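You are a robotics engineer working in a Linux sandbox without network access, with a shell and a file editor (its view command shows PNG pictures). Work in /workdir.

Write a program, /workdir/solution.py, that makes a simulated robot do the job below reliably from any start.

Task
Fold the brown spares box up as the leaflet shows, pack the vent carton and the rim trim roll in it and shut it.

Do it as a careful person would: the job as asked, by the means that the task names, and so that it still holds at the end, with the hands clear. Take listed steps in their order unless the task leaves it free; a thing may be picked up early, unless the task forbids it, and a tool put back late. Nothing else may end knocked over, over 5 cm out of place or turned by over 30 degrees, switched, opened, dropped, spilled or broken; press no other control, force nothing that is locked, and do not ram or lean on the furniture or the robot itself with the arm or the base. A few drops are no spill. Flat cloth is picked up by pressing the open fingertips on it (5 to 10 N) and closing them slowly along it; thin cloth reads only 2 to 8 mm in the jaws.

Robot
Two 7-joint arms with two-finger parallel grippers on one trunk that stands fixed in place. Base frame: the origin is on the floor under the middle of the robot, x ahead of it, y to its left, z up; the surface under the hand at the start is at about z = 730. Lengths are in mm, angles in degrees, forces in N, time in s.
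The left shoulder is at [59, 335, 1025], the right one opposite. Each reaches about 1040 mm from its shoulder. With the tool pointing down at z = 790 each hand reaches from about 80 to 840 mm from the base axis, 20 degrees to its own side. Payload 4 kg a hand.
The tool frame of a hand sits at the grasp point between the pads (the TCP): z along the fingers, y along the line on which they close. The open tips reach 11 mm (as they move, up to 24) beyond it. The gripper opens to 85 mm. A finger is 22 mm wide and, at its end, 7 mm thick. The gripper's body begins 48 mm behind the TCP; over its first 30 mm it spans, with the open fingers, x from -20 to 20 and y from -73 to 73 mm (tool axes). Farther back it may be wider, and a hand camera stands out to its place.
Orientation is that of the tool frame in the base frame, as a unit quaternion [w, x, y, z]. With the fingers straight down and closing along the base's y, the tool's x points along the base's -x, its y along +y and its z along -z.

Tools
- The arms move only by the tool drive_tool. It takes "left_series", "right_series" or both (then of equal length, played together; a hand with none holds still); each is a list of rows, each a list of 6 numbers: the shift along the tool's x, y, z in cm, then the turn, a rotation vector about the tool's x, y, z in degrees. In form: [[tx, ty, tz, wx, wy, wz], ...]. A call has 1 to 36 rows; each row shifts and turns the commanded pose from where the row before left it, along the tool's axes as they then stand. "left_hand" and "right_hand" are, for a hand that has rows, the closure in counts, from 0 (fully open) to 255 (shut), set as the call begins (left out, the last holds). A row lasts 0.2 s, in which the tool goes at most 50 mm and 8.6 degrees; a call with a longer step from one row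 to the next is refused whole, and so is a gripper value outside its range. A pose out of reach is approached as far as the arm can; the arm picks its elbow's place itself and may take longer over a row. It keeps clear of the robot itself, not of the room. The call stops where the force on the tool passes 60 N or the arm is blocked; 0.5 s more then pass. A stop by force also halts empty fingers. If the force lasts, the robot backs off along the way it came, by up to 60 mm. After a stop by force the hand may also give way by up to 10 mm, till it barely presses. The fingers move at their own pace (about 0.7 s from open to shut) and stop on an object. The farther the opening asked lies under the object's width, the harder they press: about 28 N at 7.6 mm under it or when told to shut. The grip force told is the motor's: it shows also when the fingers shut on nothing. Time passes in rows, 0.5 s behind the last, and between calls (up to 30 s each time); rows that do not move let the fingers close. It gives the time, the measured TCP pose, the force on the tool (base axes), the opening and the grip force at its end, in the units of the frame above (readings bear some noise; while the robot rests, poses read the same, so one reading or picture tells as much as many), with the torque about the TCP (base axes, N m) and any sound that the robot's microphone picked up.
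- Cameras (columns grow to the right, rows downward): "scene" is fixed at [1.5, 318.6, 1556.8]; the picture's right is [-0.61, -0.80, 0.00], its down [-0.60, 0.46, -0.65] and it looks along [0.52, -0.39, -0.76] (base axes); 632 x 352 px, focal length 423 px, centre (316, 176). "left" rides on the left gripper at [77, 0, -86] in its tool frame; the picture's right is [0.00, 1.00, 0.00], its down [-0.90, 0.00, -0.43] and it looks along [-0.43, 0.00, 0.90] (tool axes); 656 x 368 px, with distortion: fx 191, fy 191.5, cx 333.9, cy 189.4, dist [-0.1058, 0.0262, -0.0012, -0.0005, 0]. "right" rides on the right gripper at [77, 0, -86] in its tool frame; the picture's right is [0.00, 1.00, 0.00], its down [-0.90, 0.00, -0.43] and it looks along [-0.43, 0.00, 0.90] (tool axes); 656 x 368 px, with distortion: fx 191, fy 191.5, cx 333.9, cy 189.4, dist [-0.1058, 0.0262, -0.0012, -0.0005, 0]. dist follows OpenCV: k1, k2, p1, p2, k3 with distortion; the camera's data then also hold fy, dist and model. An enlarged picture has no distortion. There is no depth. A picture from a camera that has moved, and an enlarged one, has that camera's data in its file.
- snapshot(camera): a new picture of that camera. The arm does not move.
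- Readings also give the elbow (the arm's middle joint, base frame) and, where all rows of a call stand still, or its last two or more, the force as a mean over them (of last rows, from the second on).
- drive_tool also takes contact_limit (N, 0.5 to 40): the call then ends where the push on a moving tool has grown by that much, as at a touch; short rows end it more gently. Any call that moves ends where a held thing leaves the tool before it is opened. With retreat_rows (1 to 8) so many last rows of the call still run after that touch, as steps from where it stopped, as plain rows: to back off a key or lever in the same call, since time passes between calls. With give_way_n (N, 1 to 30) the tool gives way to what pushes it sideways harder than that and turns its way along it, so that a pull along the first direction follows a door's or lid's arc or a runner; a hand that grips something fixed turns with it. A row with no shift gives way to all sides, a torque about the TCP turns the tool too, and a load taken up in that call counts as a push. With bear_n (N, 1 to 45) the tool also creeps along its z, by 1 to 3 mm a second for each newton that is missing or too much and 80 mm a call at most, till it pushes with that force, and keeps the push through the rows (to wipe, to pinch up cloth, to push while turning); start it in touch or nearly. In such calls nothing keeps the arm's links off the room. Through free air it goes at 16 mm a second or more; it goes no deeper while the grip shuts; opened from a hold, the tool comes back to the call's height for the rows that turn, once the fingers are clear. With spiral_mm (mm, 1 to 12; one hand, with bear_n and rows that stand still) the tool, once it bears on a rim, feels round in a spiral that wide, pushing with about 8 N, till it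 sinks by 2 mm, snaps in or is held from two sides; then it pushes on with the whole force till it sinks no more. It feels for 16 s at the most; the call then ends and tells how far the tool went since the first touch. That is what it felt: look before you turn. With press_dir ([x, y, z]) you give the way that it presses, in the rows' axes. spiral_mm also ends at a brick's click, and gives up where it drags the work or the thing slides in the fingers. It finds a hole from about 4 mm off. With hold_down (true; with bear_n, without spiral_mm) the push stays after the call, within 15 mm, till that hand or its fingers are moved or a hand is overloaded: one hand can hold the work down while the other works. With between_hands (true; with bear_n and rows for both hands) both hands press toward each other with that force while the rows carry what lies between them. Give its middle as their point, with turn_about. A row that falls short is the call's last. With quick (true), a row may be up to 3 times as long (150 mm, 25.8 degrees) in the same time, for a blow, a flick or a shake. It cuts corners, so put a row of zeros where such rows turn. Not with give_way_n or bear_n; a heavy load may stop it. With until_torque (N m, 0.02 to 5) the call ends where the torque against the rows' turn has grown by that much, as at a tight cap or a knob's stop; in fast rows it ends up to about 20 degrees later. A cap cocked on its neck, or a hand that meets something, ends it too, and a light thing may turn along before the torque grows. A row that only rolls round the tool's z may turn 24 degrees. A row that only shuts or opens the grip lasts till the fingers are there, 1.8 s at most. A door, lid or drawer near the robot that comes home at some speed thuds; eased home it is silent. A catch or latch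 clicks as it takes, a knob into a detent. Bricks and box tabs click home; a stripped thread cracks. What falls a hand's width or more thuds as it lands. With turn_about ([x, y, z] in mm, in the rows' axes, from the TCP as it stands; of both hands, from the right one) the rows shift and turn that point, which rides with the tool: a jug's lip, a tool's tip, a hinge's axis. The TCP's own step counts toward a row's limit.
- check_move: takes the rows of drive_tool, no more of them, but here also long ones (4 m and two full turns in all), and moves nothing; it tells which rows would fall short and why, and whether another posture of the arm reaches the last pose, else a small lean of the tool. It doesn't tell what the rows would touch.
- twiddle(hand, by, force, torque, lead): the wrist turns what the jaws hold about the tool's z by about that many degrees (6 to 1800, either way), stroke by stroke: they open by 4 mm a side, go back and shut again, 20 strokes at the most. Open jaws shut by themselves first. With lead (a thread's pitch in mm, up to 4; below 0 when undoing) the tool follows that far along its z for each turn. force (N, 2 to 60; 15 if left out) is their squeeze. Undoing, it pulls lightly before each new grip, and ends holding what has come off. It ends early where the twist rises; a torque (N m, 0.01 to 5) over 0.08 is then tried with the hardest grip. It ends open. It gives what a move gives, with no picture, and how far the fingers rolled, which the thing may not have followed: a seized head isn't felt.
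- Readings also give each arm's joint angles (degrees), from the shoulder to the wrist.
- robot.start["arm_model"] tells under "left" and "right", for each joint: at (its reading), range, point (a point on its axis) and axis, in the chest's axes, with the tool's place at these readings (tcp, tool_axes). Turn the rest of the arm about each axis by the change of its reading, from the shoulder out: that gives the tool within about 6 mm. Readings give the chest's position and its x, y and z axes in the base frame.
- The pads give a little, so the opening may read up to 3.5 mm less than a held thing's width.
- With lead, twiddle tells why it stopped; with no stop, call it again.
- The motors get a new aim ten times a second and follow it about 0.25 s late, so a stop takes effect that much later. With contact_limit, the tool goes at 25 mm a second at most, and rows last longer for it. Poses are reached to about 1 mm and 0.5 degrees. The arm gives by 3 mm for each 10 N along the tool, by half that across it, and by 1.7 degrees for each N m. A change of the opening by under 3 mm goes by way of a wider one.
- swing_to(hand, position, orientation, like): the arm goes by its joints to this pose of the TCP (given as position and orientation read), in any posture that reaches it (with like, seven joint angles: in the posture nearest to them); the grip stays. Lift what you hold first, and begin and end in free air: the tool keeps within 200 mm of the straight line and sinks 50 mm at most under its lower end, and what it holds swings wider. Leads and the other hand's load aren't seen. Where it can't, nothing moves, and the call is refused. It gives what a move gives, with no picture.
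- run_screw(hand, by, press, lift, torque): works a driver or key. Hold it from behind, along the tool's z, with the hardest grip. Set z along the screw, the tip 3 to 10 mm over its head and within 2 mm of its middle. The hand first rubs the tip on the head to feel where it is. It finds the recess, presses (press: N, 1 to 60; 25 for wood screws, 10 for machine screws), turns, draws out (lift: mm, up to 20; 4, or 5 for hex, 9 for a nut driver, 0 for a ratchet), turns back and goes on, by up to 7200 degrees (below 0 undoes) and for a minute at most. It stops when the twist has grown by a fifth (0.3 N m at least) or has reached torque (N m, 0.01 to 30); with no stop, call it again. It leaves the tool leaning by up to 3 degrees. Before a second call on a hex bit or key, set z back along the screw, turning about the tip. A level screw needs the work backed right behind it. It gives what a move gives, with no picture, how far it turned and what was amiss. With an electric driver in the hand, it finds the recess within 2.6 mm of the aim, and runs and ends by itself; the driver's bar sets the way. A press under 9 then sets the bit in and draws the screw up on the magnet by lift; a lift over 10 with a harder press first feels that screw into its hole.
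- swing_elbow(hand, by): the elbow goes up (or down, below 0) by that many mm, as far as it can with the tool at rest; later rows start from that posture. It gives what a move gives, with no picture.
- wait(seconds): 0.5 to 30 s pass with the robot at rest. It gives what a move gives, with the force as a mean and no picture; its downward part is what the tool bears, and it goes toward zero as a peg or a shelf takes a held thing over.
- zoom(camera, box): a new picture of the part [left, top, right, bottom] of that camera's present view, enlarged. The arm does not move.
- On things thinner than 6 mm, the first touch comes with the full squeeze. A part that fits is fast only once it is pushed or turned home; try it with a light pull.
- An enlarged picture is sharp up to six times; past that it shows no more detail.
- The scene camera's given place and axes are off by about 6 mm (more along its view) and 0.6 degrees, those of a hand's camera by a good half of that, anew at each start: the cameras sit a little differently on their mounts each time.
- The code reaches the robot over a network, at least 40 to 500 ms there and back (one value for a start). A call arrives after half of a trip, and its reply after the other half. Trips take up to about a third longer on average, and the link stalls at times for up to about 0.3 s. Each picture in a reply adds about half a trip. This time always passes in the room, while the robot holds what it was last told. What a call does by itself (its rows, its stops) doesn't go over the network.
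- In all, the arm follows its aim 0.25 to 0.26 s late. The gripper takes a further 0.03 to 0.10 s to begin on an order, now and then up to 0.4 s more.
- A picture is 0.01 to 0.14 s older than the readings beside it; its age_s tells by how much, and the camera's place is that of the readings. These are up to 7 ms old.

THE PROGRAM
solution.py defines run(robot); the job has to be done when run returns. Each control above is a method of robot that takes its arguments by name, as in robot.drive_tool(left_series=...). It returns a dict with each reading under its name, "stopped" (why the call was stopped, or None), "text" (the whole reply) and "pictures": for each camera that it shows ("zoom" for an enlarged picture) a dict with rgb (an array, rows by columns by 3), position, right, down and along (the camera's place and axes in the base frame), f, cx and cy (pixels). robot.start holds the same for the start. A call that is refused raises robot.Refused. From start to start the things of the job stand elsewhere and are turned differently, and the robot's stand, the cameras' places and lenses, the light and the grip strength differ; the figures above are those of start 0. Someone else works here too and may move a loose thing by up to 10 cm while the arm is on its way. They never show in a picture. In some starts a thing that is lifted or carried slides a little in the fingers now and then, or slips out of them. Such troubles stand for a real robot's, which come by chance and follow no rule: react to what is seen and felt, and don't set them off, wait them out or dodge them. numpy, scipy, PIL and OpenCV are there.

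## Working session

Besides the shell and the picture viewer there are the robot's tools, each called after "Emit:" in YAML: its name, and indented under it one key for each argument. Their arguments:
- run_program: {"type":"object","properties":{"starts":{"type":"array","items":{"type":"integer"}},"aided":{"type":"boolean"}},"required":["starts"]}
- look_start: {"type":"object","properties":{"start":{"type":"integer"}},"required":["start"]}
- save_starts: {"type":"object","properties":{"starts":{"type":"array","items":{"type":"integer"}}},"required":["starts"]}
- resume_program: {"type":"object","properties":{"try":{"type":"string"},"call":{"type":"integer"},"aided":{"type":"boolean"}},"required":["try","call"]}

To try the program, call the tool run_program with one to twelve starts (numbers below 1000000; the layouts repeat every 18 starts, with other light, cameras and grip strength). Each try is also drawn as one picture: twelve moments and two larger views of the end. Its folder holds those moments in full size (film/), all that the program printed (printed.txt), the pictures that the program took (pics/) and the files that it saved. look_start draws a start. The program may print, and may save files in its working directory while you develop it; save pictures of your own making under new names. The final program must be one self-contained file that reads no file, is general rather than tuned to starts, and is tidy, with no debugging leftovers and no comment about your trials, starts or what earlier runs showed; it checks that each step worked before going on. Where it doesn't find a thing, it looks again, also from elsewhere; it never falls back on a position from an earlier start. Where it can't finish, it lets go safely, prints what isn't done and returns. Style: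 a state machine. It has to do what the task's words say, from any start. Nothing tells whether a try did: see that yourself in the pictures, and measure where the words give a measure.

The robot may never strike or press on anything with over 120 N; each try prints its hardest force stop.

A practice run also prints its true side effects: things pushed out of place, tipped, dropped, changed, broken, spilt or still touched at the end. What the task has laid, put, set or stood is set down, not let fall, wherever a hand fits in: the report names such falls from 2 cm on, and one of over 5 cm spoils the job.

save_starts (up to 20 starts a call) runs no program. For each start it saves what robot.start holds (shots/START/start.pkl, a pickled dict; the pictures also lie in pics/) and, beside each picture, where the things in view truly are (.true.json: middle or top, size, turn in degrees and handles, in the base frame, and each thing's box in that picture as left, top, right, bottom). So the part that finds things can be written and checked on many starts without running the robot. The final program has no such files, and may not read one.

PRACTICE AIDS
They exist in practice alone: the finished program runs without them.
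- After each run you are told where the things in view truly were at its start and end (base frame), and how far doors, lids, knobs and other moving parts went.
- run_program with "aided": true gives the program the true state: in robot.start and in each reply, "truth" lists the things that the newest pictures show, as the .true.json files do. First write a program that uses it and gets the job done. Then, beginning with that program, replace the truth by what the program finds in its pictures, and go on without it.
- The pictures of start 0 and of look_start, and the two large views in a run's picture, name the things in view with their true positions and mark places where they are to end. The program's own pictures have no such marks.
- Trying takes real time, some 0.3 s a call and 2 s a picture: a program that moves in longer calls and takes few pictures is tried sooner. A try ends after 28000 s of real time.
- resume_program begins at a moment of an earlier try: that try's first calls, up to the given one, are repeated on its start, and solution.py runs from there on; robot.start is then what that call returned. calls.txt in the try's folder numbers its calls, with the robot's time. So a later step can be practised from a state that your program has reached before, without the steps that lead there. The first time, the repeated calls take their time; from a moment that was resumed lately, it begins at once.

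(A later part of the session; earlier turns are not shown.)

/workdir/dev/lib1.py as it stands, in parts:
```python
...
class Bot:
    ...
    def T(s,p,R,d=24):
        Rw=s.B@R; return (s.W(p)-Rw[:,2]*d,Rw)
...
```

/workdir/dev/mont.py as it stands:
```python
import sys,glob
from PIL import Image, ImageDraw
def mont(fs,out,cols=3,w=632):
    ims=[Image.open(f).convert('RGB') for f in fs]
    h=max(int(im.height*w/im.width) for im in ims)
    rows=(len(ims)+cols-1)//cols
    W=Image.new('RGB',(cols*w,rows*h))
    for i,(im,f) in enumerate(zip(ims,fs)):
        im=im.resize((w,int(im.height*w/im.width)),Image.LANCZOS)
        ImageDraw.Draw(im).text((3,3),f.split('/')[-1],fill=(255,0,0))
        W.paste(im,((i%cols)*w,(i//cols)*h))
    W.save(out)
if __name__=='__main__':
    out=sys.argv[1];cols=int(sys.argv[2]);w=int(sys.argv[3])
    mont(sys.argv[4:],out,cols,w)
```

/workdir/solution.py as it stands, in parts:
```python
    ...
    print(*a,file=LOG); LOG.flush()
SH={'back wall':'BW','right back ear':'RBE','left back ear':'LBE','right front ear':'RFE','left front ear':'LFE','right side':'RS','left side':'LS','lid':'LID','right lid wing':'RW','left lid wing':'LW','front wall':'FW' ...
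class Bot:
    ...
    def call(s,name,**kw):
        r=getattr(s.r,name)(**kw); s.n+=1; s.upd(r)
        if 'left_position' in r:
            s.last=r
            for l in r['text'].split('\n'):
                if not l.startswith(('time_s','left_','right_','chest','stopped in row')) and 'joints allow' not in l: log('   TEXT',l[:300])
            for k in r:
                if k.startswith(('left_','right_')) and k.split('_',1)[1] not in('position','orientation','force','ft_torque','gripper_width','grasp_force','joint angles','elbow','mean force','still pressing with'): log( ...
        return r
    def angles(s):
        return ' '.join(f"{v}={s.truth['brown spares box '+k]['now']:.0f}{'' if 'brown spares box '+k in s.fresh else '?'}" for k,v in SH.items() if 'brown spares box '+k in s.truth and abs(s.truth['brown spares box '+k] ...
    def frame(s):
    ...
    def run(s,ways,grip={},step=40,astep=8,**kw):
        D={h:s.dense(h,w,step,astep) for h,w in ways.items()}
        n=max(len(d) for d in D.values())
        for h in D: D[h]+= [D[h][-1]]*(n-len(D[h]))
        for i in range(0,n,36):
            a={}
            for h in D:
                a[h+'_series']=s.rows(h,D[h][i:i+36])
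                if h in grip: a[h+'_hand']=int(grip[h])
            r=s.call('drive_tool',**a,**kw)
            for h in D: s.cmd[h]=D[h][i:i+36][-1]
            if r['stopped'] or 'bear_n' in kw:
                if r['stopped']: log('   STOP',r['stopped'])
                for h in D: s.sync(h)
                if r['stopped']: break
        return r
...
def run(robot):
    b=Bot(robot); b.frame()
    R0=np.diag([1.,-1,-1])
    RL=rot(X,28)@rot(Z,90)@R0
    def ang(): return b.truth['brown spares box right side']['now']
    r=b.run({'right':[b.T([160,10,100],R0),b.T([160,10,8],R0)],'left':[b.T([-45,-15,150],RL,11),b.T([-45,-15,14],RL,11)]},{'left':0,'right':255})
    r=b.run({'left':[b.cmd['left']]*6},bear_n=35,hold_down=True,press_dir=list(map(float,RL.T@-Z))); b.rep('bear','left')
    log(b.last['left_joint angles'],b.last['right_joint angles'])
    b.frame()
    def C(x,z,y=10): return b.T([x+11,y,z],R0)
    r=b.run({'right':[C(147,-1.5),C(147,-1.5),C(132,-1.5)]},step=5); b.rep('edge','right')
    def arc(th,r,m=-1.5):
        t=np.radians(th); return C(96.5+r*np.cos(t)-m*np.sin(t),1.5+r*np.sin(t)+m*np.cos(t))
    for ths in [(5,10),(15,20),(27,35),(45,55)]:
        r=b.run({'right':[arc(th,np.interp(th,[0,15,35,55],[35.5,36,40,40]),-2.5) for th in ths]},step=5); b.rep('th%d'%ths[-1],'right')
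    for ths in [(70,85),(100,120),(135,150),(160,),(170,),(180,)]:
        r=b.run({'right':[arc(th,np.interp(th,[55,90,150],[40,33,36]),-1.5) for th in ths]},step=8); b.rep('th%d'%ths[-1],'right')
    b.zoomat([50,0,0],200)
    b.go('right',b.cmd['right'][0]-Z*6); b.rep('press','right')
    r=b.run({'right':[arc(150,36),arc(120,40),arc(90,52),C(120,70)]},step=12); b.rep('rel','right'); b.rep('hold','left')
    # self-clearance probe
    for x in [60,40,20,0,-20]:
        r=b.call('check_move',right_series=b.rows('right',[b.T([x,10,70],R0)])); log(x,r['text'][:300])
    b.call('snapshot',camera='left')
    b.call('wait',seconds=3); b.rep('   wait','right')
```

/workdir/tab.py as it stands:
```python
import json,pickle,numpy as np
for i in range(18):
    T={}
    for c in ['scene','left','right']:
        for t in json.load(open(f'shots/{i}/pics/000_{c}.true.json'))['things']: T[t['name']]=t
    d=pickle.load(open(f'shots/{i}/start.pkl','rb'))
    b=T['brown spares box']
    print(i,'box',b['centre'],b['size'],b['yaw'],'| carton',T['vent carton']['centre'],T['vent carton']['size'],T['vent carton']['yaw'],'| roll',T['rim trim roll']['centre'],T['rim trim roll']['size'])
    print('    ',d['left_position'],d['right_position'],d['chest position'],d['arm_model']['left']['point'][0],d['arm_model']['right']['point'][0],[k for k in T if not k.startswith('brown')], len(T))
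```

View /workdir/start0/pics/000_scene.png

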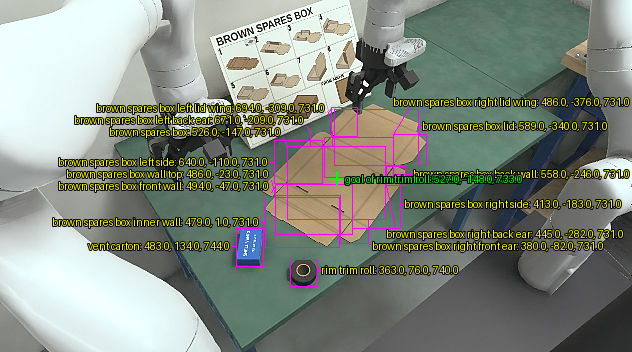

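```bash
cd /workdir; python3 -c "
import pickle,json
s=pickle.load(open('shots/0/start.pkl','rb'))
print(json.dumps(s['arm_model'])[:3500])
print(s.keys())
"; cat dev/geo.py; python3 tab.py; ls runs/00*/pics | head -50
```

```text
{"left": {"at": [-7.37, 30.93, -43.52, 79.57, 21.29, 77.77, 143.47], "range": [[-175.0, 175.0], [-126.0, 126.0], [-175.0, 175.0], [2.0, 145.0], [-175.0, 175.0], [-117.0, 117.0], [-175.0, 175.0]], "point": [[60.0, 330.0, -128.4], [59.3, 335.3, 0.0], [165.7, 355.5, 180.5], [269.8, 364.3, 363.2], [430.5, 238.1, 321.4], [513.6, 176.4, 299.0], [513.7, 176.4, 131.6]], "axis": [[0.0, 0.0, -1.0], [-0.1283, 0.9917, 0.0], [0.5097, 0.066, 0.8578], [0.4928, 0.7949, -0.3539], [0.7859, -0.5812, -0.2112], [0.5948, 0.8039, 0.0011], [0.0011, 0.0005, -1.0]], "slides": [false, false, false, false, false, false, false], "tcp": [513.9, 176.4, -10.5], "tool_axes": [[-1.0, -0.0005, -0.0011], [-0.0005, 1.0, 0.0005], [0.0011, 0.0005, -1.0]]}, "right": {"at": [-16.48, 31.15, -48.75, 89.42, 24.37, 70.51, 143.61], "range": [[-175.0, 175.0], [-126.0, 126.0], [-175.0, 175.0], [2.0, 145.0], [-175.0, 175.0], [-117.0, 117.0], [-175.0, 175.0]], "point": [[60.0, -330.0, -128.4], [58.5, -335.2, 0.0], [161.0, -372.1, 180.0], [262.6, -397.8, 362.6], [418.2, -276.0, 295.8], [498.5, -216.6, 260.5], [498.6, -216.4, 93.1]], "axis": [[0.0, 0.0, 1.0], [0.2836, 0.9589, 0.0], [-0.496, 0.1467, -0.8558], [-0.4299, 0.8148, 0.3889], [-0.7593, -0.5593, 0.3325], [-0.5932, 0.8051, -0.0003], [-0.0011, -0.0005, 1.0]], "slides": [false, false, false, false, false, false, false], "tcp": [498.8, -216.3, -49.0], "tool_axes": [[-1.0, 0.0002, -0.0011], [0.0002, 1.0, 0.0005], [0.0011, 0.0005, -1.0]]}}
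dict_keys(['stopped', 'text', 'time_s', 'left_position', 'left_orientation', 'left_force', 'left_ft_torque', 'left_gripper_width', 'left_grasp_force', 'left_joint angles', 'left_elbow', 'right_position', 'right_orientation', 'right_force', 'right_ft_torque', 'right_gripper_width', 'right_grasp_force', 'right_joint angles', 'right_elbow', 'chest position', 'chest axes', 'pictures', 'arm_model'])
import json,pickle,numpy as np,collections,cv2
from PIL import Image
acc=collections.defaultdict(lambda:collections.defaultdict(list))
for i in range(18):
    T={}
    for c in ['scene','left','right']:
        for t in json.load(open(f'shots/{i}/pics/000_{c}.true.json'))['things']: T[t['name']]=t
    b=T['brown spares box']
    # refine yaw
    d=np.array(T['brown spares box lid']['centre'][:2])-np.array(T['brown spares box inner wall']['centre'][:2]) if 'brown spares box lid' in T and 'brown spares box inner wall' in T else None
    if d is None: continue
    yaw=np.arctan2(d[1],d[0])-np.pi/2
    R=np.array([[np.cos(yaw),-np.sin(yaw)],[np.sin(yaw),np.cos(yaw)]])
    c=np.array(b['centre'][:2])
    for n,t in T.items():
        if n.startswith('brown'):
            for k in ['centre','pivot','top']:
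                if k in t: acc[n][k].append(R.T@(np.array(t[k][:2])-c))
            if 'handles' in t: acc[n]['h'].append(R.T@(np.array(t['handles'][0][:2])-c))
    if 'spares box leaflet' in T: print(i,T['spares box leaflet'])
for n in sorted(acc):
    print(n,{k:(np.mean(v,0).round(1).tolist(),len(v)) for k,v in acc[n].items()})
def rect(f,c,yaw,z=733,S=3):
    cam=json.load(open(f[:-4]+'.json'));im=np.array(Image.open(f).convert('RGB'))
    ys,xs=np.meshgrid(np.arange(-210,340,1/S),np.arange(-170,170,1/S))
    R=np.array([[np.cos(yaw),-np.sin(yaw)],[np.sin(yaw),np.cos(yaw)]])
    P=np.stack([xs,ys],-1)@R.T+c
    P=np.concatenate([P,np.full(xs.shape+(1,),z)],-1)-cam['position']
    zz=P@np.array(cam['along']);u=P@np.array(cam['right'])/zz*cam['f']+cam['cx'];v=P@np.array(cam['down'])/zz*cam['f']+cam['cy']
    return cv2.remap(im,u.astype('f4')-.5,v.astype('f4')-.5,cv2.INTER_CUBIC)
im=rect('runs/003_start0/pics/013_zoom.png',np.array([526.3,-146.7]),np.radians(-162.1))
for y in range(-200,340,20):
    cv2.line(im,((y+210)*3,0),((y+210)*3,12),(255,0,0),1);cv2.putText(im,str(y),((y+210)*3-10,25),0,0.4,(255,255,0))
for x in range(-160,170,20):
    cv2.line(im,(0,(x+170)*3),(12,(x+170)*3),(255,0,0),1);cv2.putText(im,str(x),(14,(x+170)*3+4),0,0.4,(255,255,0))
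Image.fromarray(im).save('m1.png')
0 box [526.0, -147.0, 731.0] [193.0, 163.0, 3.0] -162.0 | carton [483.0, 134.0, 744.0] [80.0, 48.0, 28.0] -38.0 | roll [363.0, 76.0, 740.0] [56.0, 56.0, 20.0]
     [513.8, 176.6, 1014.3] [498.7, -216.0, 975.7] [-0.1, 0.1, 1024.8] [60.0, 330.0, -128.4] [60.0, -330.0, -128.4] ['vent carton', 'rim trim roll'] 16
1 box [492.0, -99.0, 731.0] [193.0, 163.0, 3.0] -168.0 | carton [487.0, 254.0, 744.0] [80.0, 48.0, 28.0] -104.0 | roll [557.0, 155.0, 740.0] [56.0, 56.0, 20.0]
     [530.0, 334.8, 977.5] [511.7, -182.9, 1017.3] [0.1, 0.1, 1024.8] [60.0, 330.0, -128.4] [60.0, -330.0, -128.4] ['vent carton', 'rim trim roll'] 16
2 box [332.0, -251.0, 731.0] [193.0, 163.0, 3.0] -172.0 | carton [423.0, 69.0, 744.0] [80.0, 48.0, 28.0] -100.0 | roll [508.0, -41.0, 740.0] [56.0, 56.0, 20.0]
     [538.6, 72.5, 1063.2] [466.9, -418.2, 1051.1] [-0.2, 0.1, 1024.7] [60.0, 330.0, -128.4] [60.0, -330.0, -128.4] ['vent carton', 'rim trim roll', 'spares box leaflet'] 16
3 box [407.0, -40.0, 731.0] [193.0, 163.0, 3.0] 164.0 | carton [268.0, 222.0, 744.0] [80.0, 48.0, 28.0] -85.0 | roll [452.0, 286.0, 740.0] [56.0, 56.0, 20.0]
     [467.8, 276.7, 1042.0] [439.8, -134.0, 1047.3] [0.1, -0.0, 1025.0] [60.0, 330.0, -128.4] [60.0, -330.0, -128.4] ['vent carton', 'rim trim roll', 'spares box leaflet'] 16
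4 box [466.0, -7.0, 731.0] [193.0, 163.0, 3.0] 174.0 | carton [385.0, 251.0, 744.0] [80.0, 48.0, 28.0] 99.0 | roll [594.0, 234.0, 740.0] [56.0, 56.0, 20.0]
     [545.2, 309.9, 996.5] [448.6, -101.4, 1061.7] [0.1, 0.2, 1025.0] [60.0, 330.0, -128.4] [60.0, -330.0, -128.4] ['vent carton', 'rim trim roll'] 16
5 box [422.0, -215.0, 731.0] [193.0, 163.0, 3.0] -165.0 | carton [407.0, 72.0, 744.0] [80.0, 48.0, 28.0] 81.0 | roll [270.0, 51.0, 740.0] [56.0, 56.0, 20.0]
     [533.3, 104.5, 1017.4] [484.8, -457.6, 1046.5] [-0.1, -0.2, 1025.0] [60.0, 330.0, -128.4] [60.0, -330.0, -128.4] ['vent carton', 'rim trim roll', 'spares box leaflet'] 16
6 box [477.0, -307.0, 731.0] [193.0, 163.0, 3.0] 35.0 | carton [401.0, 122.0, 744.0] [80.0, 48.0, 28.0] 129.0 | roll [531.0, 2.0, 740.0] [56.0, 56.0, 20.0]
     [539.1, 69.4, 1061.3] [553.1, -510.0, 968.6] [0.1, -0.1, 1024.8] [60.0, 330.0, -128.4] [60.0, -330.0, -128.4] ['vent carton', 'rim trim roll', 'spares box leaflet'] 16
7 box [531.0, -73.0, 731.0] [193.0, 163.0, 3.0] -168.0 | carton [512.0, 184.0, 744.0] [80.0, 48.0, 28.0] 72.0 | roll [609.0, 172.0, 740.0] [56.0, 56.0, 20.0]
     [536.5, 324.7, 1002.0] [518.3, -163.4, 1005.3] [0.0, -0.1, 1024.8] [60.0, 330.0, -128.4] [60.0, -330.0, -128.4] ['vent carton', 'rim trim roll', 'spares box leaflet'] 16
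8 box [406.0, -139.0, 731.0] [193.0, 163.0, 3.0] -164.0 | carton [295.0, 118.0, 744.0] [80.0, 48.0, 28.0] -123.0 | roll [556.0, 107.0, 740.0] [56.0, 56.0, 20.0]
     [497.5, 218.1, 987.0] [505.6, -198.4, 988.1] [-0.1, -0.0, 1024.8] [60.0, 330.0, -128.4] [60.0, -330.0, -128.4] ['vent carton', 'rim trim roll', 'spares box leaflet'] 16
9 box [417.0, -218.0, 731.0] [193.0, 163.0, 3.0] 0.0 | carton [295.0, 208.0, 744.0] [80.0, 48.0, 28.0] -58.0 | roll [468.0, 262.0, 740.0] [56.0, 56.0, 20.0]
     [531.0, 115.4, 970.9] [469.4, -273.7, 1014.9] [-0.1, -0.0, 1024.8] [60.0, 330.0, -128.4] [60.0, -330.0, -128.4] ['vent carton', 'rim trim roll', 'spares box leaflet'] 16
10 box [561.0, -154.0, 731.0] [193.0, 163.0, 3.0] 170.0 | carton [424.0, 91.0, 744.0] [80.0, 48.0, 28.0] -164.0 | roll [709.0, 74.0, 740.0] [56.0, 56.0, 20.0]
     [526.3, 134.6, 1005.3] [521.2, -332.0, 1008.5] [-0.1, 0.0, 1024.7] [60.0, 330.0, -128.4] [60.0, -330.0, -128.4] ['vent carton', 'rim trim roll'] 16
11 box [594.0, -95.0, 731.0] [193.0, 163.0, 3.0] 157.0 | carton [453.0, 147.0, 744.0] [80.0, 48.0, 28.0] -36.0 | roll [727.0, 183.0, 740.0] [56.0, 56.0, 20.0]
     [497.9, 217.8, 1004.0] [442.2, -125.4, 1044.8] [-0.0, 0.0, 1024.8] [60.0, 330.0, -128.4] [60.0, -330.0, -128.4] ['vent carton', 'rim trim roll'] 16
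12 box [549.0, -30.0, 731.0] [193.0, 163.0, 3.0] 173.0 | carton [403.0, 155.0, 744.0] [80.0, 48.0, 28.0] 8.0 | roll [479.0, 242.0, 740.0] [56.0, 56.0, 20.0]
     [474.7, 264.8, 1009.5] [450.4, -92.5, 1058.1] [0.1, 0.1, 1024.7] [60.0, 330.0, -128.4] [60.0, -330.0, -128.4] ['vent carton', 'rim trim roll'] 16
13 box [420.0, -3.0, 731.0] [193.0, 163.0, 3.0] -150.0 | carton [373.0, 298.0, 744.0] [80.0, 48.0, 28.0] -118.0 | roll [576.0, 188.0, 740.0] [56.0, 56.0, 20.0]
     [455.7, 296.4, 1047.6] [375.7, -20.1, 1019.2] [0.1, -0.0, 1024.7] [60.0, 330.0, -128.4] [60.0, -330.0, -128.4] ['vent carton', 'rim trim roll'] 16
14 box [420.0, -48.0, 731.0] [193.0, 163.0, 3.0] -153.0 | carton [434.0, 330.0, 744.0] [80.0, 48.0, 28.0] 114.0 | roll [395.0, 219.0, 740.0] [56.0, 56.0, 20.0]
     [494.1, 386.1, 985.7] [528.1, -127.1, 1031.9] [-0.2, 0.1, 1024.9] [60.0, 330.0, -128.4] [60.0, -330.0, -128.4] ['vent carton', 'rim trim roll', 'spares box leaflet'] 16
15 box [441.0, -223.0, 731.0] [193.0, 163.0, 3.0] -174.0 | carton [338.0, 181.0, 744.0] [80.0, 48.0, 28.0] -58.0 | roll [475.0, 92.0, 740.0] [56.0, 56.0, 20.0]
     [525.5, 138.8, 989.9] [474.3, -265.9, 1057.7] [-0.1, -0.2, 1024.7] [60.0, 330.0, -128.4] [60.0, -330.0, -128.4] ['vent carton', 'rim trim roll'] 16
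16 box [506.0, -81.0, 731.0] [193.0, 163.0, 3.0] 171.0 | carton [434.0, 290.0, 744.0] [80.0, 48.0, 28.0] 63.0 | roll [593.0, 163.0, 740.0] [56.0, 56.0, 20.0]
     [483.5, 248.5, 1003.5] [512.2, -181.9, 1005.2] [-0.1, 0.1, 1024.8] [60.0, 330.0, -128.4] [60.0, -330.0, -128.4] ['vent carton', 'rim trim roll'] 16
17 box [553.0, -139.0, 731.0] [193.0, 163.0, 3.0] -32.0 | carton [411.0, 188.0, 744.0] [80.0, 48.0, 28.0] 5.0 | roll [419.0, 35.0, 740.0] [56.0, 56.0, 20.0]
     [518.7, 162.7, 1019.0] [537.2, -263.4, 998.5] [-0.1, -0.0, 1024.7] [60.0, 330.0, -128.4] [60.0, -330.0, -128.4] ['vent carton', 'rim trim roll'] 16
runs/002_start0/pics:
000_left.json
000_left.png
000_right.json
000_right.png
000_scene.json
000_scene.png
001_zoom.json
001_zoom.png
002_zoom.json
002_zoom.png
003_zoom.json
003_zoom.png
004_zoom.json
004_zoom.png
005_zoom.json
005_zoom.png
006_zoom.json
006_zoom.png

runs/003_start0/pics:
000_left.json
000_left.png
000_right.json
000_right.png
000_scene.json
000_scene.png
002_zoom.json
002_zoom.png
003_zoom.json
003_zoom.png
004_zoom.json
004_zoom.png
005_zoom.json
005_zoom.png
006_zoom.json
006_zoom.png
007_zoom.json
007_zoom.png
008_zoom.json
008_zoom.png
009_zoom.json
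009_zoom.png
012_right.json
012_right.png
013_zoom.json
013_zoom.png
014_zoom.json
014_zoom.png
015_zoom.json
```

```bash
cd /workdir; python3 dev/mont.py m1.png 3 632 runs/002_start0/pics/00[1-6]_zoom.png; python3 - <<E
import json
d=json.load(open('shots/0/pics/000_scene.true.json'))
for t in d['things']: print(t)
E
```

```text
{'name': 'brown spares box', 'centre': [526.0, -147.0, 731.0], 'size': [193.0, 163.0, 3.0], 'yaw': -162.0, 'tilt': 0, 'foot_top_z': [730.0, 733.0], 'box': [287, 146, 385, 219]}
{'name': 'vent carton', 'centre': [483.0, 134.0, 744.0], 'size': [80.0, 48.0, 28.0], 'yaw': -38.0, 'tilt': 0, 'foot_top_z': [730.0, 758.0], 'box': [236, 228, 263, 266]}
{'name': 'brown spares box inside', 'top': [527.0, -148.0, 733.0], 'size': [166.0, 126.0], 'yaw': -162.0}
{'name': 'rim trim roll', 'centre': [363.0, 76.0, 740.0], 'size': [56.0, 56.0, 20.0], 'yaw': 39.0, 'tilt': 0, 'foot_top_z': [730.0, 750.0], 'box': [290, 259, 317, 286]}
{'name': 'brown spares box back wall', 'centre': [558.0, -246.0, 731.0], 'moves': 'turns', 'axis': [-0.95, -0.31, 0.0], 'pivot': [551.0, -224.0, 731.0], 'now': -0.0, 'shut_open': [90.0, 0.0], 'box': [324, 137, 393, 177]}
{'name': 'brown spares box right back ear', 'centre': [445.0, -282.0, 731.0], 'handles': [[455.0, -299.0, 731.0]], 'moves': 'turns', 'axis': [-0.95, -0.31, 0.0], 'pivot': [436.0, -258.0, 731.0], 'now': 0.0, 'shut_open': [90.0, 0.0], 'box': [386, 166, 405, 185]}
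{'name': 'brown spares box right side', 'centre': [413.0, -183.0, 731.0], 'moves': 'turns', 'axis': [-0.31, 0.95, 0.0], 'pivot': [434.0, -176.0, 731.0], 'now': 0.0, 'shut_open': [90.0, 0.0], 'box': [352, 178, 400, 228]}
{'name': 'brown spares box lid', 'centre': [589.0, -340.0, 731.0], 'moves': 'turns', 'axis': [-0.95, -0.31, 0.0], 'pivot': [565.0, -267.0, 731.0], 'now': 0.0, 'shut_open': [90.0, 0.0], 'box': [334, 109, 418, 165]}
{'name': 'brown spares box right lid wing', 'centre': [486.0, -376.0, 731.0], 'handles': [[478.0, -390.0, 731.0]], 'moves': 'turns', 'axis': [-0.31, 0.95, 0.0], 'pivot': [501.0, -368.0, 731.0], 'now': 0.0, 'shut_open': [90.0, 0.0], 'box': [393, 134, 426, 165]}
{'name': 'brown spares box front wall', 'centre': [494.0, -47.0, 731.0], 'moves': 'turns', 'axis': [0.95, 0.31, 0.0], 'pivot': [501.0, -69.0, 731.0], 'now': -0.0, 'shut_open': [90.0, 0.0], 'box': [275, 184, 352, 234]}
{'name': 'brown spares box left back ear', 'centre': [671.0, -209.0, 731.0], 'handles': [[668.0, -230.0, 731.0]], 'moves': 'turns', 'axis': [-0.95, -0.31, 0.0], 'pivot': [664.0, -184.0, 731.0], 'now': 0.0, 'shut_open': [90.0, 0.0], 'box': [310, 131, 332, 146]}
{'name': 'brown spares box left side', 'centre': [640.0, -110.0, 731.0], 'moves': 'turns', 'axis': [0.31, -0.95, 0.0], 'pivot': [618.0, -117.0, 731.0], 'now': 0.0, 'shut_open': [90.0, 0.0], 'box': [274, 140, 322, 183]}
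{'name': 'brown spares box right front ear', 'centre': [380.0, -82.0, 731.0], 'handles': [[377.0, -59.0, 731.0]], 'moves': 'turns', 'axis': [0.95, 0.31, 0.0], 'pivot': [388.0, -109.0, 731.0], 'now': -0.0, 'shut_open': [90.0, 0.0], 'box': [340, 219, 368, 243]}
{'name': 'brown spares box wall top', 'centre': [486.0, -23.0, 731.0], 'moves': 'turns', 'axis': [0.95, 0.31, 0.0], 'pivot': [487.0, -26.0, 731.0], 'now': -0.0, 'shut_open': [90.0, 0.0], 'box': [275, 195, 340, 234]}
{'name': 'brown spares box left lid wing', 'centre': [694.0, -309.0, 731.0], 'handles': [[708.0, -315.0, 731.0]], 'moves': 'turns', 'axis': [0.31, -0.95, 0.0], 'pivot': [676.0, -312.0, 731.0], 'now': 0.0, 'shut_open': [90.0, 0.0], 'box': [331, 107, 357, 136]}
{'name': 'brown spares box inner wall', 'centre': [479.0, 1.0, 731.0], 'handles': [[474.0, 15.0, 731.0]], 'moves': 'turns', 'axis': [0.95, 0.31, 0.0], 'pivot': [485.0, -20.0, 731.0], 'now': 0.0, 'shut_open': [90.0, 0.0], 'box': [265, 197, 339, 247]}
```

View /workdir/m1.png

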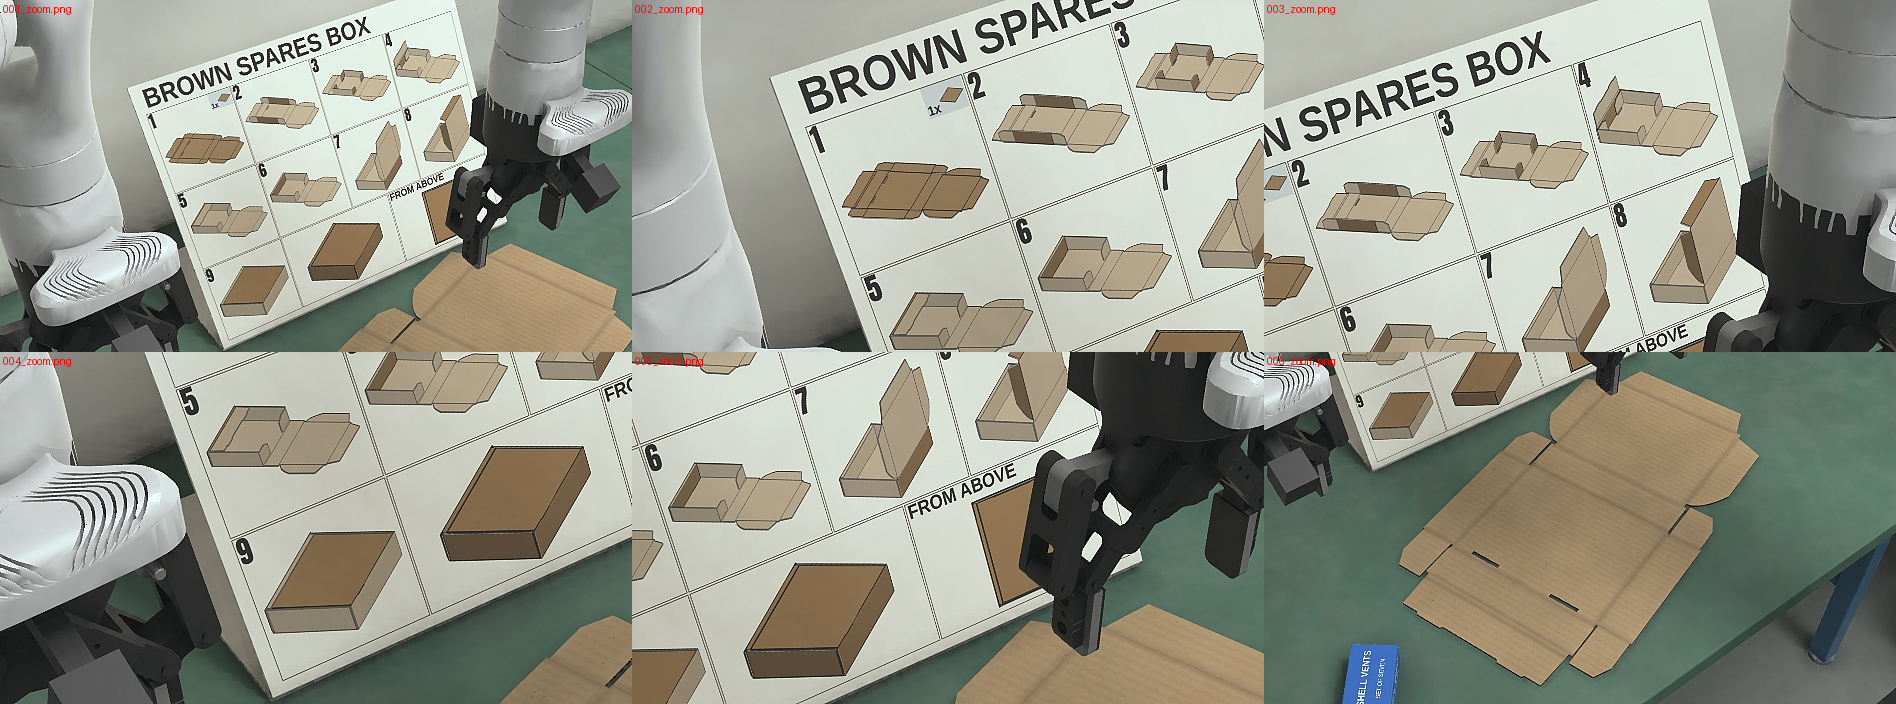

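```bash
cd /workdir; ls runs/012_start4 runs/012_start4/film; cat dev/top.py; ls pics | head
```

```text
runs/012_start4:
calls.txt
film
film.png
log.txt
pics
printed.txt
solution.py

runs/012_start4/film:
00_0s.png
01_5s.png
02_5s.png
03_11s.png
04_11s.png
05_17s.png
06_17s.png
07_22s.png
08_22s.png
09_28s.png
10_28s.png
11_32s.png
import pickle,numpy as np,cv2,json
from PIL import Image
def proj(c,P):
    d=np.asarray(P,float)-c['position']; z=d@c['along']; x=d@c['right']/z; y=d@c['down']/z
    ok=(z>0)&(x*x+y*y<5)
    if 'dist' in c:
        k1,k2,p1,p2,k3=c['dist']; r2=x*x+y*y; g=1+k1*r2+k2*r2*r2+k3*r2**3
        x,y=x*g+2*p1*x*y+p2*(r2+2*x*x),y*g+p1*(r2+2*y*y)+2*p2*x*y
    uv=np.stack([x*c['f']+c['cx'],y*c.get('fy',c['f'])+c['cy']],-1); uv[~ok]=-10
    return uv
S=2.6
ys,xs=np.meshgrid(np.arange(520,-700,-S),np.arange(900,100,-S))
P=np.stack([xs,ys,np.full(xs.shape,730.)],-1)
tiles=[]
for i in range(18):
    d=pickle.load(open(f'shots/{i}/start.pkl','rb'))
    out=np.zeros(xs.shape+(3,),'u1')
    for cam in ['scene','left','right']:
        c=d['pictures'][cam]; uv=proj(c,P).astype('f4')
        im=cv2.remap(c['rgb'],uv[...,0],uv[...,1],cv2.INTER_LINEAR)
        ok=(uv[...,0]>0)&(uv[...,0]<c['rgb'].shape[1]-1)&(uv[...,1]>0)&(uv[...,1]<(c['rgb'].shape[0]-1 if cam=='scene' else 215))
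        if cam=='left': ok&=ys>(d['left_position'][1]+d['right_position'][1])/2
        if cam=='right': ok&=ys<=(d['left_position'][1]+d['right_position'][1])/2
        out[ok]=im[ok]
    for x in range(200,900,100):
        j=int((900-x)/S); cv2.line(out,(0,j),(out.shape[1],j),(255,255,0) if x==400 else (120,120,60)); cv2.putText(out,str(x),(0,j),0,.35,(255,255,0))
    j=int(520/S); cv2.line(out,(j,0),(j,400),(255,255,0)); cv2.putText(out,str(i),(30,20),0,.7,(255,0,0),2)
    tiles.append(out)
tiles+= [tiles[0]*0]*2
Image.fromarray(np.vstack([np.hstack(tiles[r*4:r*4+4]) for r in range(5)])).save('m1.png')
```

View /workdir/runs/012_start4/film.png

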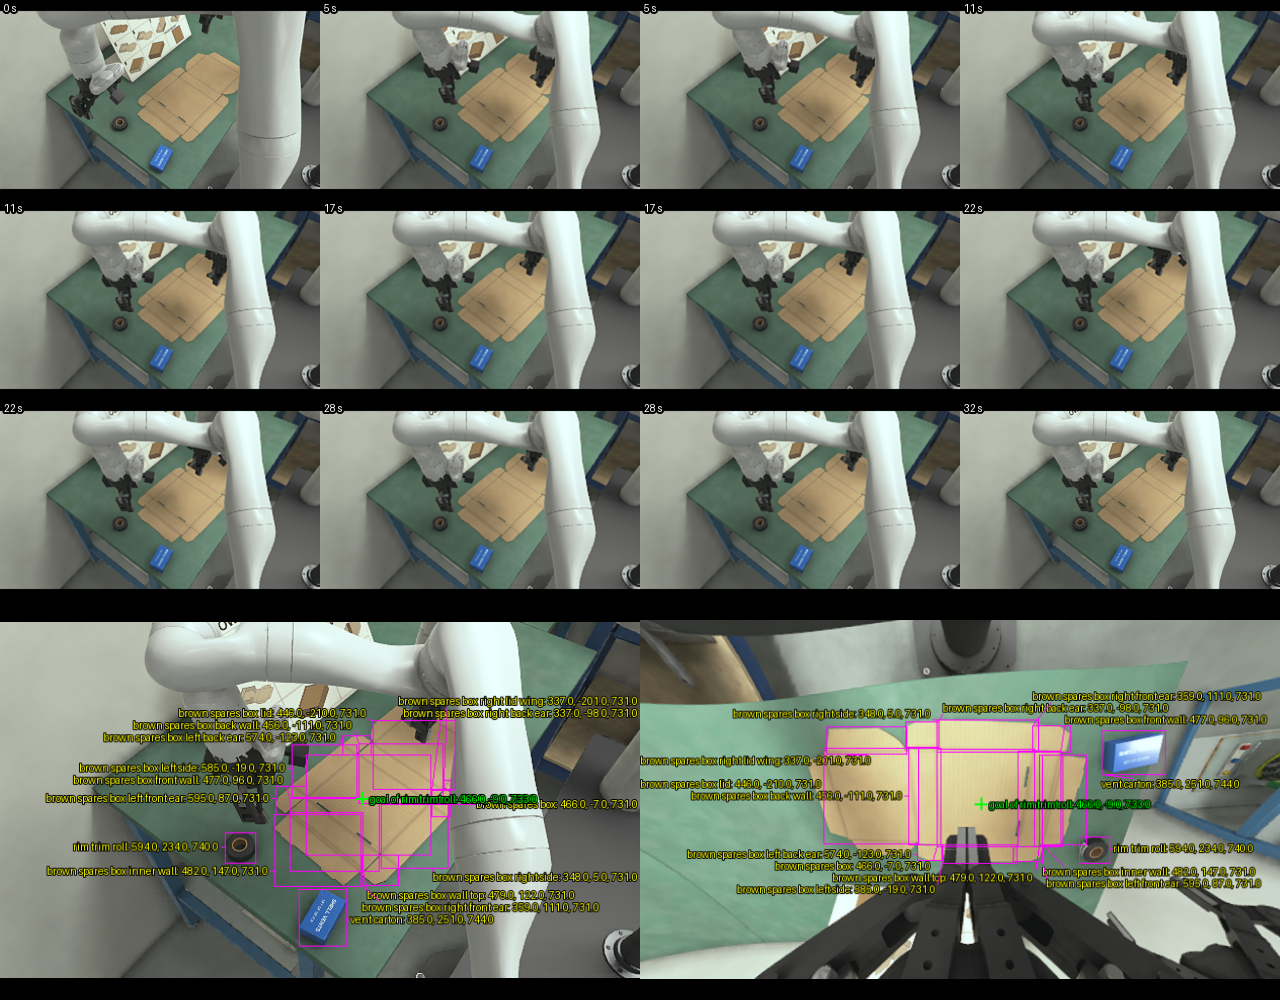

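```bash
cd /workdir; cat > dev/kin.py <<'E'
import numpy as np,pickle
from scipy.spatial.transform import Rotation as Rot
np.set_printoptions(precision=0,suppress=True,linewidth=200)
X,Y,Z=np.eye(3)
def rot(axis,deg):
    a=np.array(axis,float); return Rot.from_rotvec(a/np.linalg.norm(a)*np.radians(deg)).as_matrix()
def V(*a): return np.array(a,float)
def ori(cam,lean=0,toward=0):
    """fingers down, camera side pointing at azimuth cam; wrist leaning by lean toward azimuth toward"""
    return rot(rot(Z,toward)@Y,lean)@rot(Z,cam)@np.diag([1.,-1,-1])
class Arm:
    def __init__(s,start,h):
        m=start['arm_model'][h]; C=np.array(start['chest axes']).T; o=np.array(start['chest position'])
        s.q0=np.array(m['at']); s.lim=np.array(m['range']); s.P=np.array(m['point'])@C.T+o; s.A=np.array(m['axis'])@C.T
        s.A/=np.linalg.norm(s.A,axis=1)[:,None]
        s.p0=C@np.array(m['tcp'])+o; s.R0=C@np.array(m['tool_axes']).T; s.sg=1 if h=='left' else -1
    def fk(s,q):
        R=np.eye(3);t=np.zeros(3);P=[];A=[]
        Rs=Rot.from_rotvec(s.A*np.radians(q-s.q0)[:,None]).as_matrix()
        for i in range(7):
            P.append(R@s.P[i]+t);A.append(R@s.A[i])
            t=t+R@(s.P[i]-Rs[i]@s.P[i]);R=R@Rs[i]
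        return R@s.p0+t,R@s.R0,np.array(P),np.array(A)
    def ik(s,p,R,q,pref=None,n=60):
        q=np.array(q,float)
        for it in range(n):
            p1,R1,P,A=s.fk(q)
            e=np.r_[(p-p1)/300,Rot.from_matrix(R@R1.T).as_rotvec()]
            J=np.vstack([np.cross(A,p1-P).T/300,A.T])
            Ji=J.T@np.linalg.inv(J@J.T+1e-4*np.eye(6))
            d=Ji@e
            if pref is not None and it<n-8:
                g=np.radians(pref-q)*np.array([1,1,1,1,1,1,0]); d+=0.5*(g-Ji@J@g)
            d*=min(1,0.4/(np.abs(d).max()+1e-9))
            q=np.clip(q+np.degrees(d),s.lim[:,0],s.lim[:,1])
            if pref is None and np.abs(e).max()<1e-4: break
        p1,R1,P,A=s.fk(q)
        return q,np.linalg.norm(p-p1)+300*np.linalg.norm(Rot.from_matrix(R@R1.T).as_rotvec()),P
if __name__=='__main__':
    st=pickle.load(open('shots/0/start.pkl','rb'))
    arms={h:Arm(st,h) for h in('left','right')}
    for i in (1,4,12):
        s2=pickle.load(open(f'shots/{i}/start.pkl','rb'))
        for h in arms: print(arms[h].fk(np.array(s2[h+'_joint angles']))[0],s2[h+'_position'])
    a=arms['right']
    for pref in (V(-10,31,-45,82,22,77,0),V(-20,60,-70,85,50,80,0)):
      for p in [(230,0),(230,-150),(230,-300),(370,100),(450,0),(450,-300),(670,0),(670,-150),(670,-300),(300,-550),(650,-550)]:
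        q,e,P=a.ik(V(*p,754),ori(90),pref+V(0,0,0,0,0,0,50),pref)
        print(p,q,round(e),P[3],P[5])
E
python3 dev/kin.py
```

```text
[530. 335. 977.] [530.0, 334.8, 977.5]
[ 512. -182. 1018.] [511.7, -182.9, 1017.3]
[545. 310. 996.] [545.2, 309.9, 996.5]
[ 449. -101. 1062.] [448.6, -101.4, 1061.7]
[ 474.  265. 1009.] [474.7, 264.8, 1009.5]
[ 451.  -92. 1058.] [450.4, -92.5, 1058.1]
(230, 0) [ 28.  52. -52. 120.  64.  43. -33.] 0 [ 352. -182. 1290.] [ 230.    0. 1064.]
(230, -150) [  5.  55. -63. 142.  85.  47. -46.] 0 [ 399. -312. 1273.] [ 230. -150. 1064.]
(230, -300) [ 11.  30.   1. 145.   5.  -7.  75.] 195 [ 267. -297. 1389.] [ 294. -289. 1076.]
(370, 100) [ 31.  58. -42.  87.  46.  53.   1.] 0 [ 369. -153. 1250.] [ 370.  100. 1064.]
(450, 0) [ 17.  56. -40.  92.  45.  50.  15.] 0 [ 393. -236. 1264.] [ 450.    0. 1064.]
(450, -300) [-19.  45. -33. 116.  46.  33.  43.] 0 [ 336. -431. 1326.] [ 450. -300. 1064.]
(670, 0) [ 20.  74. -33.  38.  33.  74.  50.] 0 [ 441. -200. 1146.] [ 670.   -0. 1064.]
(670, -150) [  3.  66. -33.  60.  34.  63.  55.] 0 [ 441. -316. 1202.] [ 670. -150. 1064.]
(670, -300) [-11.  62. -31.  67.  32.  59.  67.] 0 [ 422. -409. 1224.] [ 670. -300. 1064.]
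(300, -550) [-54.  37. -15. 129.  32.  18. 101.] 0 [ 203. -537. 1362.] [ 300. -550. 1064.]
(650, -550) [-32.  64. -27.  62.  28.  61.  95.] 0 [ 375. -534. 1215.] [ 650. -550. 1064.]
(230, 0) [ 19.  69. -74. 120.  78.  66. -43.] 0 [ 431. -210. 1184.] [ 230.    0. 1064.]
(230, -150) [ -0.  70. -80. 142.  85.  68. -49.] 0 [ 453. -342. 1175.] [ 230. -150. 1064.]
(230, -300) [-35.  69. -82. 145.  89.  68. -29.] 135 [ 375. -563. 1179.] [ 286. -282. 1070.]
(370, 100) [ 22.  71. -67.  87.  68.  69. -11.] 0 [ 430. -190. 1169.] [ 370.  100. 1064.]
(450, 0) [  7.  69. -67.  91.  68.  68.   0.] 0 [ 450. -293. 1178.] [ 450.    0. 1064.]
(450, -300) [-36.  64. -68. 116.  74.  61.  20.] 0 [ 358. -562. 1212.] [ 450. -300. 1064.]
(670, 0) [ 15.  79. -60.  37.  59.  81.  43.] 0 [ 461. -231. 1107.] [ 670.   -0. 1064.]
(670, -150) [ -5.  74. -60.  59.  60.  74.  44.] 0 [ 462. -371. 1144.] [ 670. -150. 1064.]
(670, -300) [-21.  72. -60.  67.  60.  71.  54.] 0 [ 430. -479. 1159.] [ 670. -300. 1064.]
(300, -550) [-85.  59. -65. 128.  77.  53.  58.] 0 [  84. -687. 1247.] [ 300. -550. 1064.]
(650, -550) [-42.  73. -57.  61.  57.  72.  81.] 0 [ 354. -601. 1156.] [ 650. -550. 1064.]
```

```bash
cd /workdir; cat > dev/lib2.py <<'E'
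import numpy as np, json, time
from scipy.spatial.transform import Rotation as Rot
from PIL import Image
np.set_printoptions(precision=1,suppress=True,linewidth=200)
X,Y,Z=np.eye(3)
def V(*a): return np.array(a,float)
def q2R(q): return Rot.from_quat([q[1],q[2],q[3],q[0]]).as_matrix()
def R2q(R):
    q=Rot.from_matrix(R).as_quat(); return [float(q[3]),float(q[0]),float(q[1]),float(q[2])]
def rot(axis,deg):
    a=np.array(axis,float); return Rot.from_rotvec(a/np.linalg.norm(a)*np.radians(deg)).as_matrix()
def ori(cam,lean=0,toward=0):
    return rot(rot(Z,toward)@Y,lean)@rot(Z,cam)@np.diag([1.,-1,-1])
def cs(a): return np.cos(np.radians(a)),np.sin(np.radians(a))
T0=time.time();LOG=open('log.txt','w')
def log(*a):
    print(*a,file=LOG); LOG.flush()
# near = truth right (x<0 in my frame), far = truth left
SH={'right side':'NS','left side':'FS','right front ear':'NFE','left front ear':'FFE','right back ear':'NBE','left back ear':'FBE','front wall':'FW','wall top':'WT','inner wall':'IW','back wall':'BW','lid':'LID','right lid wing':'NW','left lid wing':'FWg','lid flap':'FL'}
MODEL=None
class Arm:
    def __init__(s,start,h):
        m=start['arm_model'][h]; C=np.array(start['chest axes']).T; o=np.array(start['chest position'])
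        s.q0=np.array(m['at']); s.lim=np.array(m['range']); s.P=np.array(m['point'])@C.T+o; s.A=np.array(m['axis'])@C.T
        s.A/=np.linalg.norm(s.A,axis=1)[:,None]
        s.p0=C@np.array(m['tcp'])+o; s.R0=C@np.array(m['tool_axes']).T; s.sg=1 if h=='left' else -1
    def fk(s,q):
        R=np.eye(3);t=np.zeros(3);P=[];A=[]
        Rs=Rot.from_rotvec(s.A*np.radians(q-s.q0)[:,None]).as_matrix()
        for i in range(7):
            P.append(R@s.P[i]+t);A.append(R@s.A[i])
            t=t+R@(s.P[i]-Rs[i]@s.P[i]);R=R@Rs[i]
        return R@s.p0+t,R@s.R0,np.array(P),np.array(A)
    def ik(s,p,R,pref=V(-10,55,-50,85,40,70,0),n=40):
        q=pref.copy(); free=s.lim.copy(); free[6]=(-1e3,1e3)
        for it in range(n):
            p1,R1,P,A=s.fk(q)
            e=np.r_[(p-p1)/300,Rot.from_matrix(R@R1.T).as_rotvec()]
            J=np.vstack([np.cross(A,p1-P).T/300,A.T])
            Ji=J.T@np.linalg.inv(J@J.T+1e-4*np.eye(6))
            d=Ji@e
            if it<n-8:
                g=np.radians(pref-q)*np.array([1,1,1,1,1,1,0]); d+=0.5*(g-Ji@J@g)
            d*=min(1,0.4/(np.abs(d).max()+1e-9))
            q=np.clip(q+np.degrees(d),free[:,0],free[:,1])
        q[6]=(q[6]+180)%360-180
        p1,R1,P,A=s.fk(q)
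        return q,np.linalg.norm(p-p1)+300*np.linalg.norm(Rot.from_matrix(R@R1.T).as_rotvec())
class Bot:
    def __init__(s,robot):
        s.r=robot; s.last=robot.start; s.truth={}; s.n=0; s.upd(robot.start)
        if 'left_position' not in s.last: s.call('wait',seconds=0.5)
        s.cmd={h:s.pose(h) for h in('left','right')}
        st=robot.start
        if 'arm_model' not in st:
            import pickle; st=pickle.loads(MODEL)
        s.arm={h:Arm(st,h) for h in s.cmd}
    def upd(s,r):
        s.fresh=set()
        for t in r.get('truth') or []: s.truth[t['name']]=t; s.fresh.add(t['name'])
    def call(s,name,**kw):
        r=getattr(s.r,name)(**kw); s.n+=1; s.upd(r)
        if 'left_position' in r:
            s.last=r
            for l in r['text'].split('\n'):
                if not l.startswith(('time_s','left_','right_','chest','stopped in row')) and 'joints allow' not in l and l.strip(): log('   TEXT',l[:300])
            for k in r:
                if k not in('stopped','text','time_s','pictures','truth','chest position','chest axes') and k.split('_',1)[-1] not in('position','orientation','force','ft_torque','gripper_width','grasp_force','joint angles','elbow','mean force','still pressing with'): log('   KEY',k,r[k])
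        return r
    def ang(s,k):
        return s.truth['brown spares box '+{v:k for k,v in SH.items()}[k]]['now']
    def angles(s):
        return ' '.join(f"{v}={s.truth['brown spares box '+k]['now']:.0f}{'' if 'brown spares box '+k in s.fresh else '?'}" for k,v in SH.items() if 'brown spares box '+k in s.truth and abs(s.truth['brown spares box '+k]['now'])>0.5)
    def frame(s):
        b=s.truth['brown spares box']
        s.O=V(b['centre'][0],b['centre'][1],730); yaw=b['yaw']-180
        t=s.truth
        if all('brown spares box '+k in s.fresh for k in('right side','left side')):
            d=V(*t['brown spares box left side']['pivot'])-t['brown spares box right side']['pivot']; y2=np.degrees(np.arctan2(d[1],d[0]))
            yaw+=np.clip((y2-yaw+180)%360-180,-.5,.5)*.7
        s.B=rot(Z,yaw); s.yaw=yaw
    def W(s,p): return s.O+s.B@np.array(p,float)
    def L(s,p): return s.B.T@(np.array(p,float)-s.O)
    def pose(s,h): return np.array(s.last[h+'_position'],float),q2R(s.last[h+'_orientation'])
    def tip(s,h,d=24):
        p,R=s.pose(h); return s.L(p+R[:,2]*d)
    def force(s,h): return s.B.T@np.array(s.last.get(h+'_mean force',s.last[h+'_force']))
    def sync(s,h): s.cmd[h]=s.pose(h)
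    def rows(s,h,way):
        p,R=s.cmd[h]; out=[]
        for p1,R1 in way:
            out.append([float(v) for v in list(R.T@(p1-p)/10)+list(np.degrees(Rot.from_matrix(R.T@R1).as_rotvec()))]); p,R=p1,R1
        return out
    def dense(s,h,way,step=40,astep=8):
        p0,R0=s.cmd[h]; out=[]
        for p1,R1 in way:
            if R1 is None: R1=R0
            rv=Rot.from_matrix(R0.T@R1).as_rotvec()
            n=int(max(1,np.ceil(np.linalg.norm(p1-p0)/step-1e-6),np.ceil(np.degrees(np.linalg.norm(rv))/astep-1e-6)))
            for i in range(1,n+1): out.append((p0+(p1-p0)*i/n,R0@Rot.from_rotvec(rv*i/n).as_matrix()))
            p0,R0=p1,R1
        return out
    def run(s,ways,grip={},step=40,astep=8,**kw):
        D={h:s.dense(h,w,step,astep) for h,w in ways.items()}
        n=max(len(d) for d in D.values())
        for h in D: D[h]+= [D[h][-1]]*(n-len(D[h]))
        for i in range(0,n,36):
            a={}
            for h in D:
                a[h+'_series']=s.rows(h,D[h][i:i+36])
                if h in grip: a[h+'_hand']=int(grip[h])
            r=s.call('drive_tool',**a,**kw)
            for h in D: s.cmd[h]=D[h][i:i+36][-1]
            if r['stopped'] or 'out of reach' in r['text']:
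                log('   STOP',r['stopped'])
                for h in D: s.sync(h)
                break
        return r
    def mv(s,h,pts,R=None,grip=None,d=24,**kw):
        if R is None: R=s.B.T@s.cmd[h][1]
        if np.ndim(pts)==1: pts=[pts]
        return s.run({h:[s.T(p,R,d) for p in pts]},{h:grip} if grip is not None else {},**kw)
    def ctip(s,h,d=24):
        p,R=s.cmd[h]; return s.L(p+R[:,2]*d)
    def swing(s,h,p,R,d=24):
        p,R=s.T(p,R,d); q,e=s.arm[h].ik(p,R)
        if e>2: log('   IK err',h,e,q)
        r=s.call('swing_to',hand=h,position=[float(v) for v in p],orientation=R2q(R),like=[float(v) for v in q])
        s.cmd[h]=(p,R)
        if r['stopped']: log('   STOP',r['stopped']); s.sync(h)
        dq=np.array(r[h+'_joint angles'])-q
        if np.abs(dq).max()>15: log('   posture',h,q,r[h+'_joint angles'])
    def T(s,p,R,d=24):
        Rw=s.B@R; return (s.W(p)-Rw[:,2]*d,Rw)
    def rep(s,tag,h,d=24):
        b=s.truth['brown spares box']
        log(f"[{s.n}] t={s.last['time_s']:.0f}/{time.time()-T0:.0f} {tag} {h[0]} tip",s.tip(h,d),'err',s.B.T@(s.pose(h)[0]-s.cmd[h][0]),'F',s.force(h),'w',s.last[h+'_gripper_width'],s.angles(),'box',s.L(b['centre']),round((b['yaw']-s.yaw)%360-180,1),b['tilt'])
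    def zoomat(s,p,w=120,cam='scene'):
        if cam=='scene':
            if not hasattr(s,'scam'): s.scam=s.r.start['pictures']['scene'] if 'scene' in s.r.start.get('pictures',{}) else s.call('snapshot',camera='scene')['pictures']['scene']
            c=s.scam
        else: c=s.call('snapshot',camera=cam)['pictures'][cam]
        u,v=proj(c,s.W(p)); H,Wd=c['rgb'].shape[:2]; u=np.clip(u,w/2,Wd-w/2); v=np.clip(v,w*.28,H-w*.28)
        return s.call('zoom',camera=cam,box=[int(u-w/2),int(v-w*.28),int(u+w/2),int(v+w*.28)])
def proj(c,P):
    d=np.asarray(P,float)-c['position']; z=d@c['along']; x=d@c['right']/z; y=d@c['down']/z
    if 'dist' in c:
        k1,k2,p1,p2,k3=c['dist']; r2=x*x+y*y; g=1+k1*r2+k2*r2*r2+k3*r2**3
        x,y=x*g+2*p1*x*y+p2*(r2+2*x*x),y*g+p1*(r2+2*y*y)+2*p2*x*y
    return np.stack([x*c['f']+c['cx'],y*c.get('fy',c['f'])+c['cy']],-1)
E
python3 - <<'E'
import pickle
s=pickle.load(open('/workdir/shots/0/start.pkl','rb'))
m={k:s[k] for k in('arm_model','chest axes','chest position')}
open('/workdir/dev/lib2.py','a').write('MODEL='+repr(pickle.dumps(m))+'\n')
E
cat dev/lib2.py > solution.py; cat >> solution.py <<'E'
def run(robot):
    b=Bot(robot); b.frame()
    b.swing('left',(-40,150,200),ori(180,28,90))
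    b.swing('right',(160,0,120),ori(270))
    b.run({'left':[b.T((-40,6,20),ori(180,28,90))],'right':[b.T((153,0,15),ori(270))]},{'left':255,'right':255})
    b.mv('left',(-40,6,6),step=6); b.rep('touch','left')
    b.mv('left',(-40,6,-10),step=6); b.rep('hold','left')
    b.mv('right',(153,0,-1),step=6); b.rep('down','right')
    def P(th,r,up=0):
        c,s=cs(th); return (96.5+r*c+6.5,0,-1+r*s+up)
    b.mv('right',P(0,35.2),step=6); b.rep('preload','right'); b.rep('hold','left')
    for t0,t1 in [(0,15),(15,30),(30,60),(60,90),(90,120),(120,150),(150,165),(165,175)]:
        b.mv('right',[P(t,35.2,0 if t<10 else (t-10)/165*6+ 6*np.sin(np.radians(min(t,90)))*(t<=90)) for t in np.arange(t0+5,t1+1,5)]); b.rep(f'th{t1}','right')
        if t1 in(60,120,175): b.zoomat((90,0,20),120,'left')
    b.mv('right',b.ctip('right')+(0,0,-4)); b.rep('press','right')
    b.mv('right',[P(t,40,8) for t in np.arange(165,59,-15)]+[(135,0,70)]); b.rep('rest','right'); b.rep('hold','left')
    b.zoomat((90,0,20),120,'left')
E
```

```text
(no output)
```

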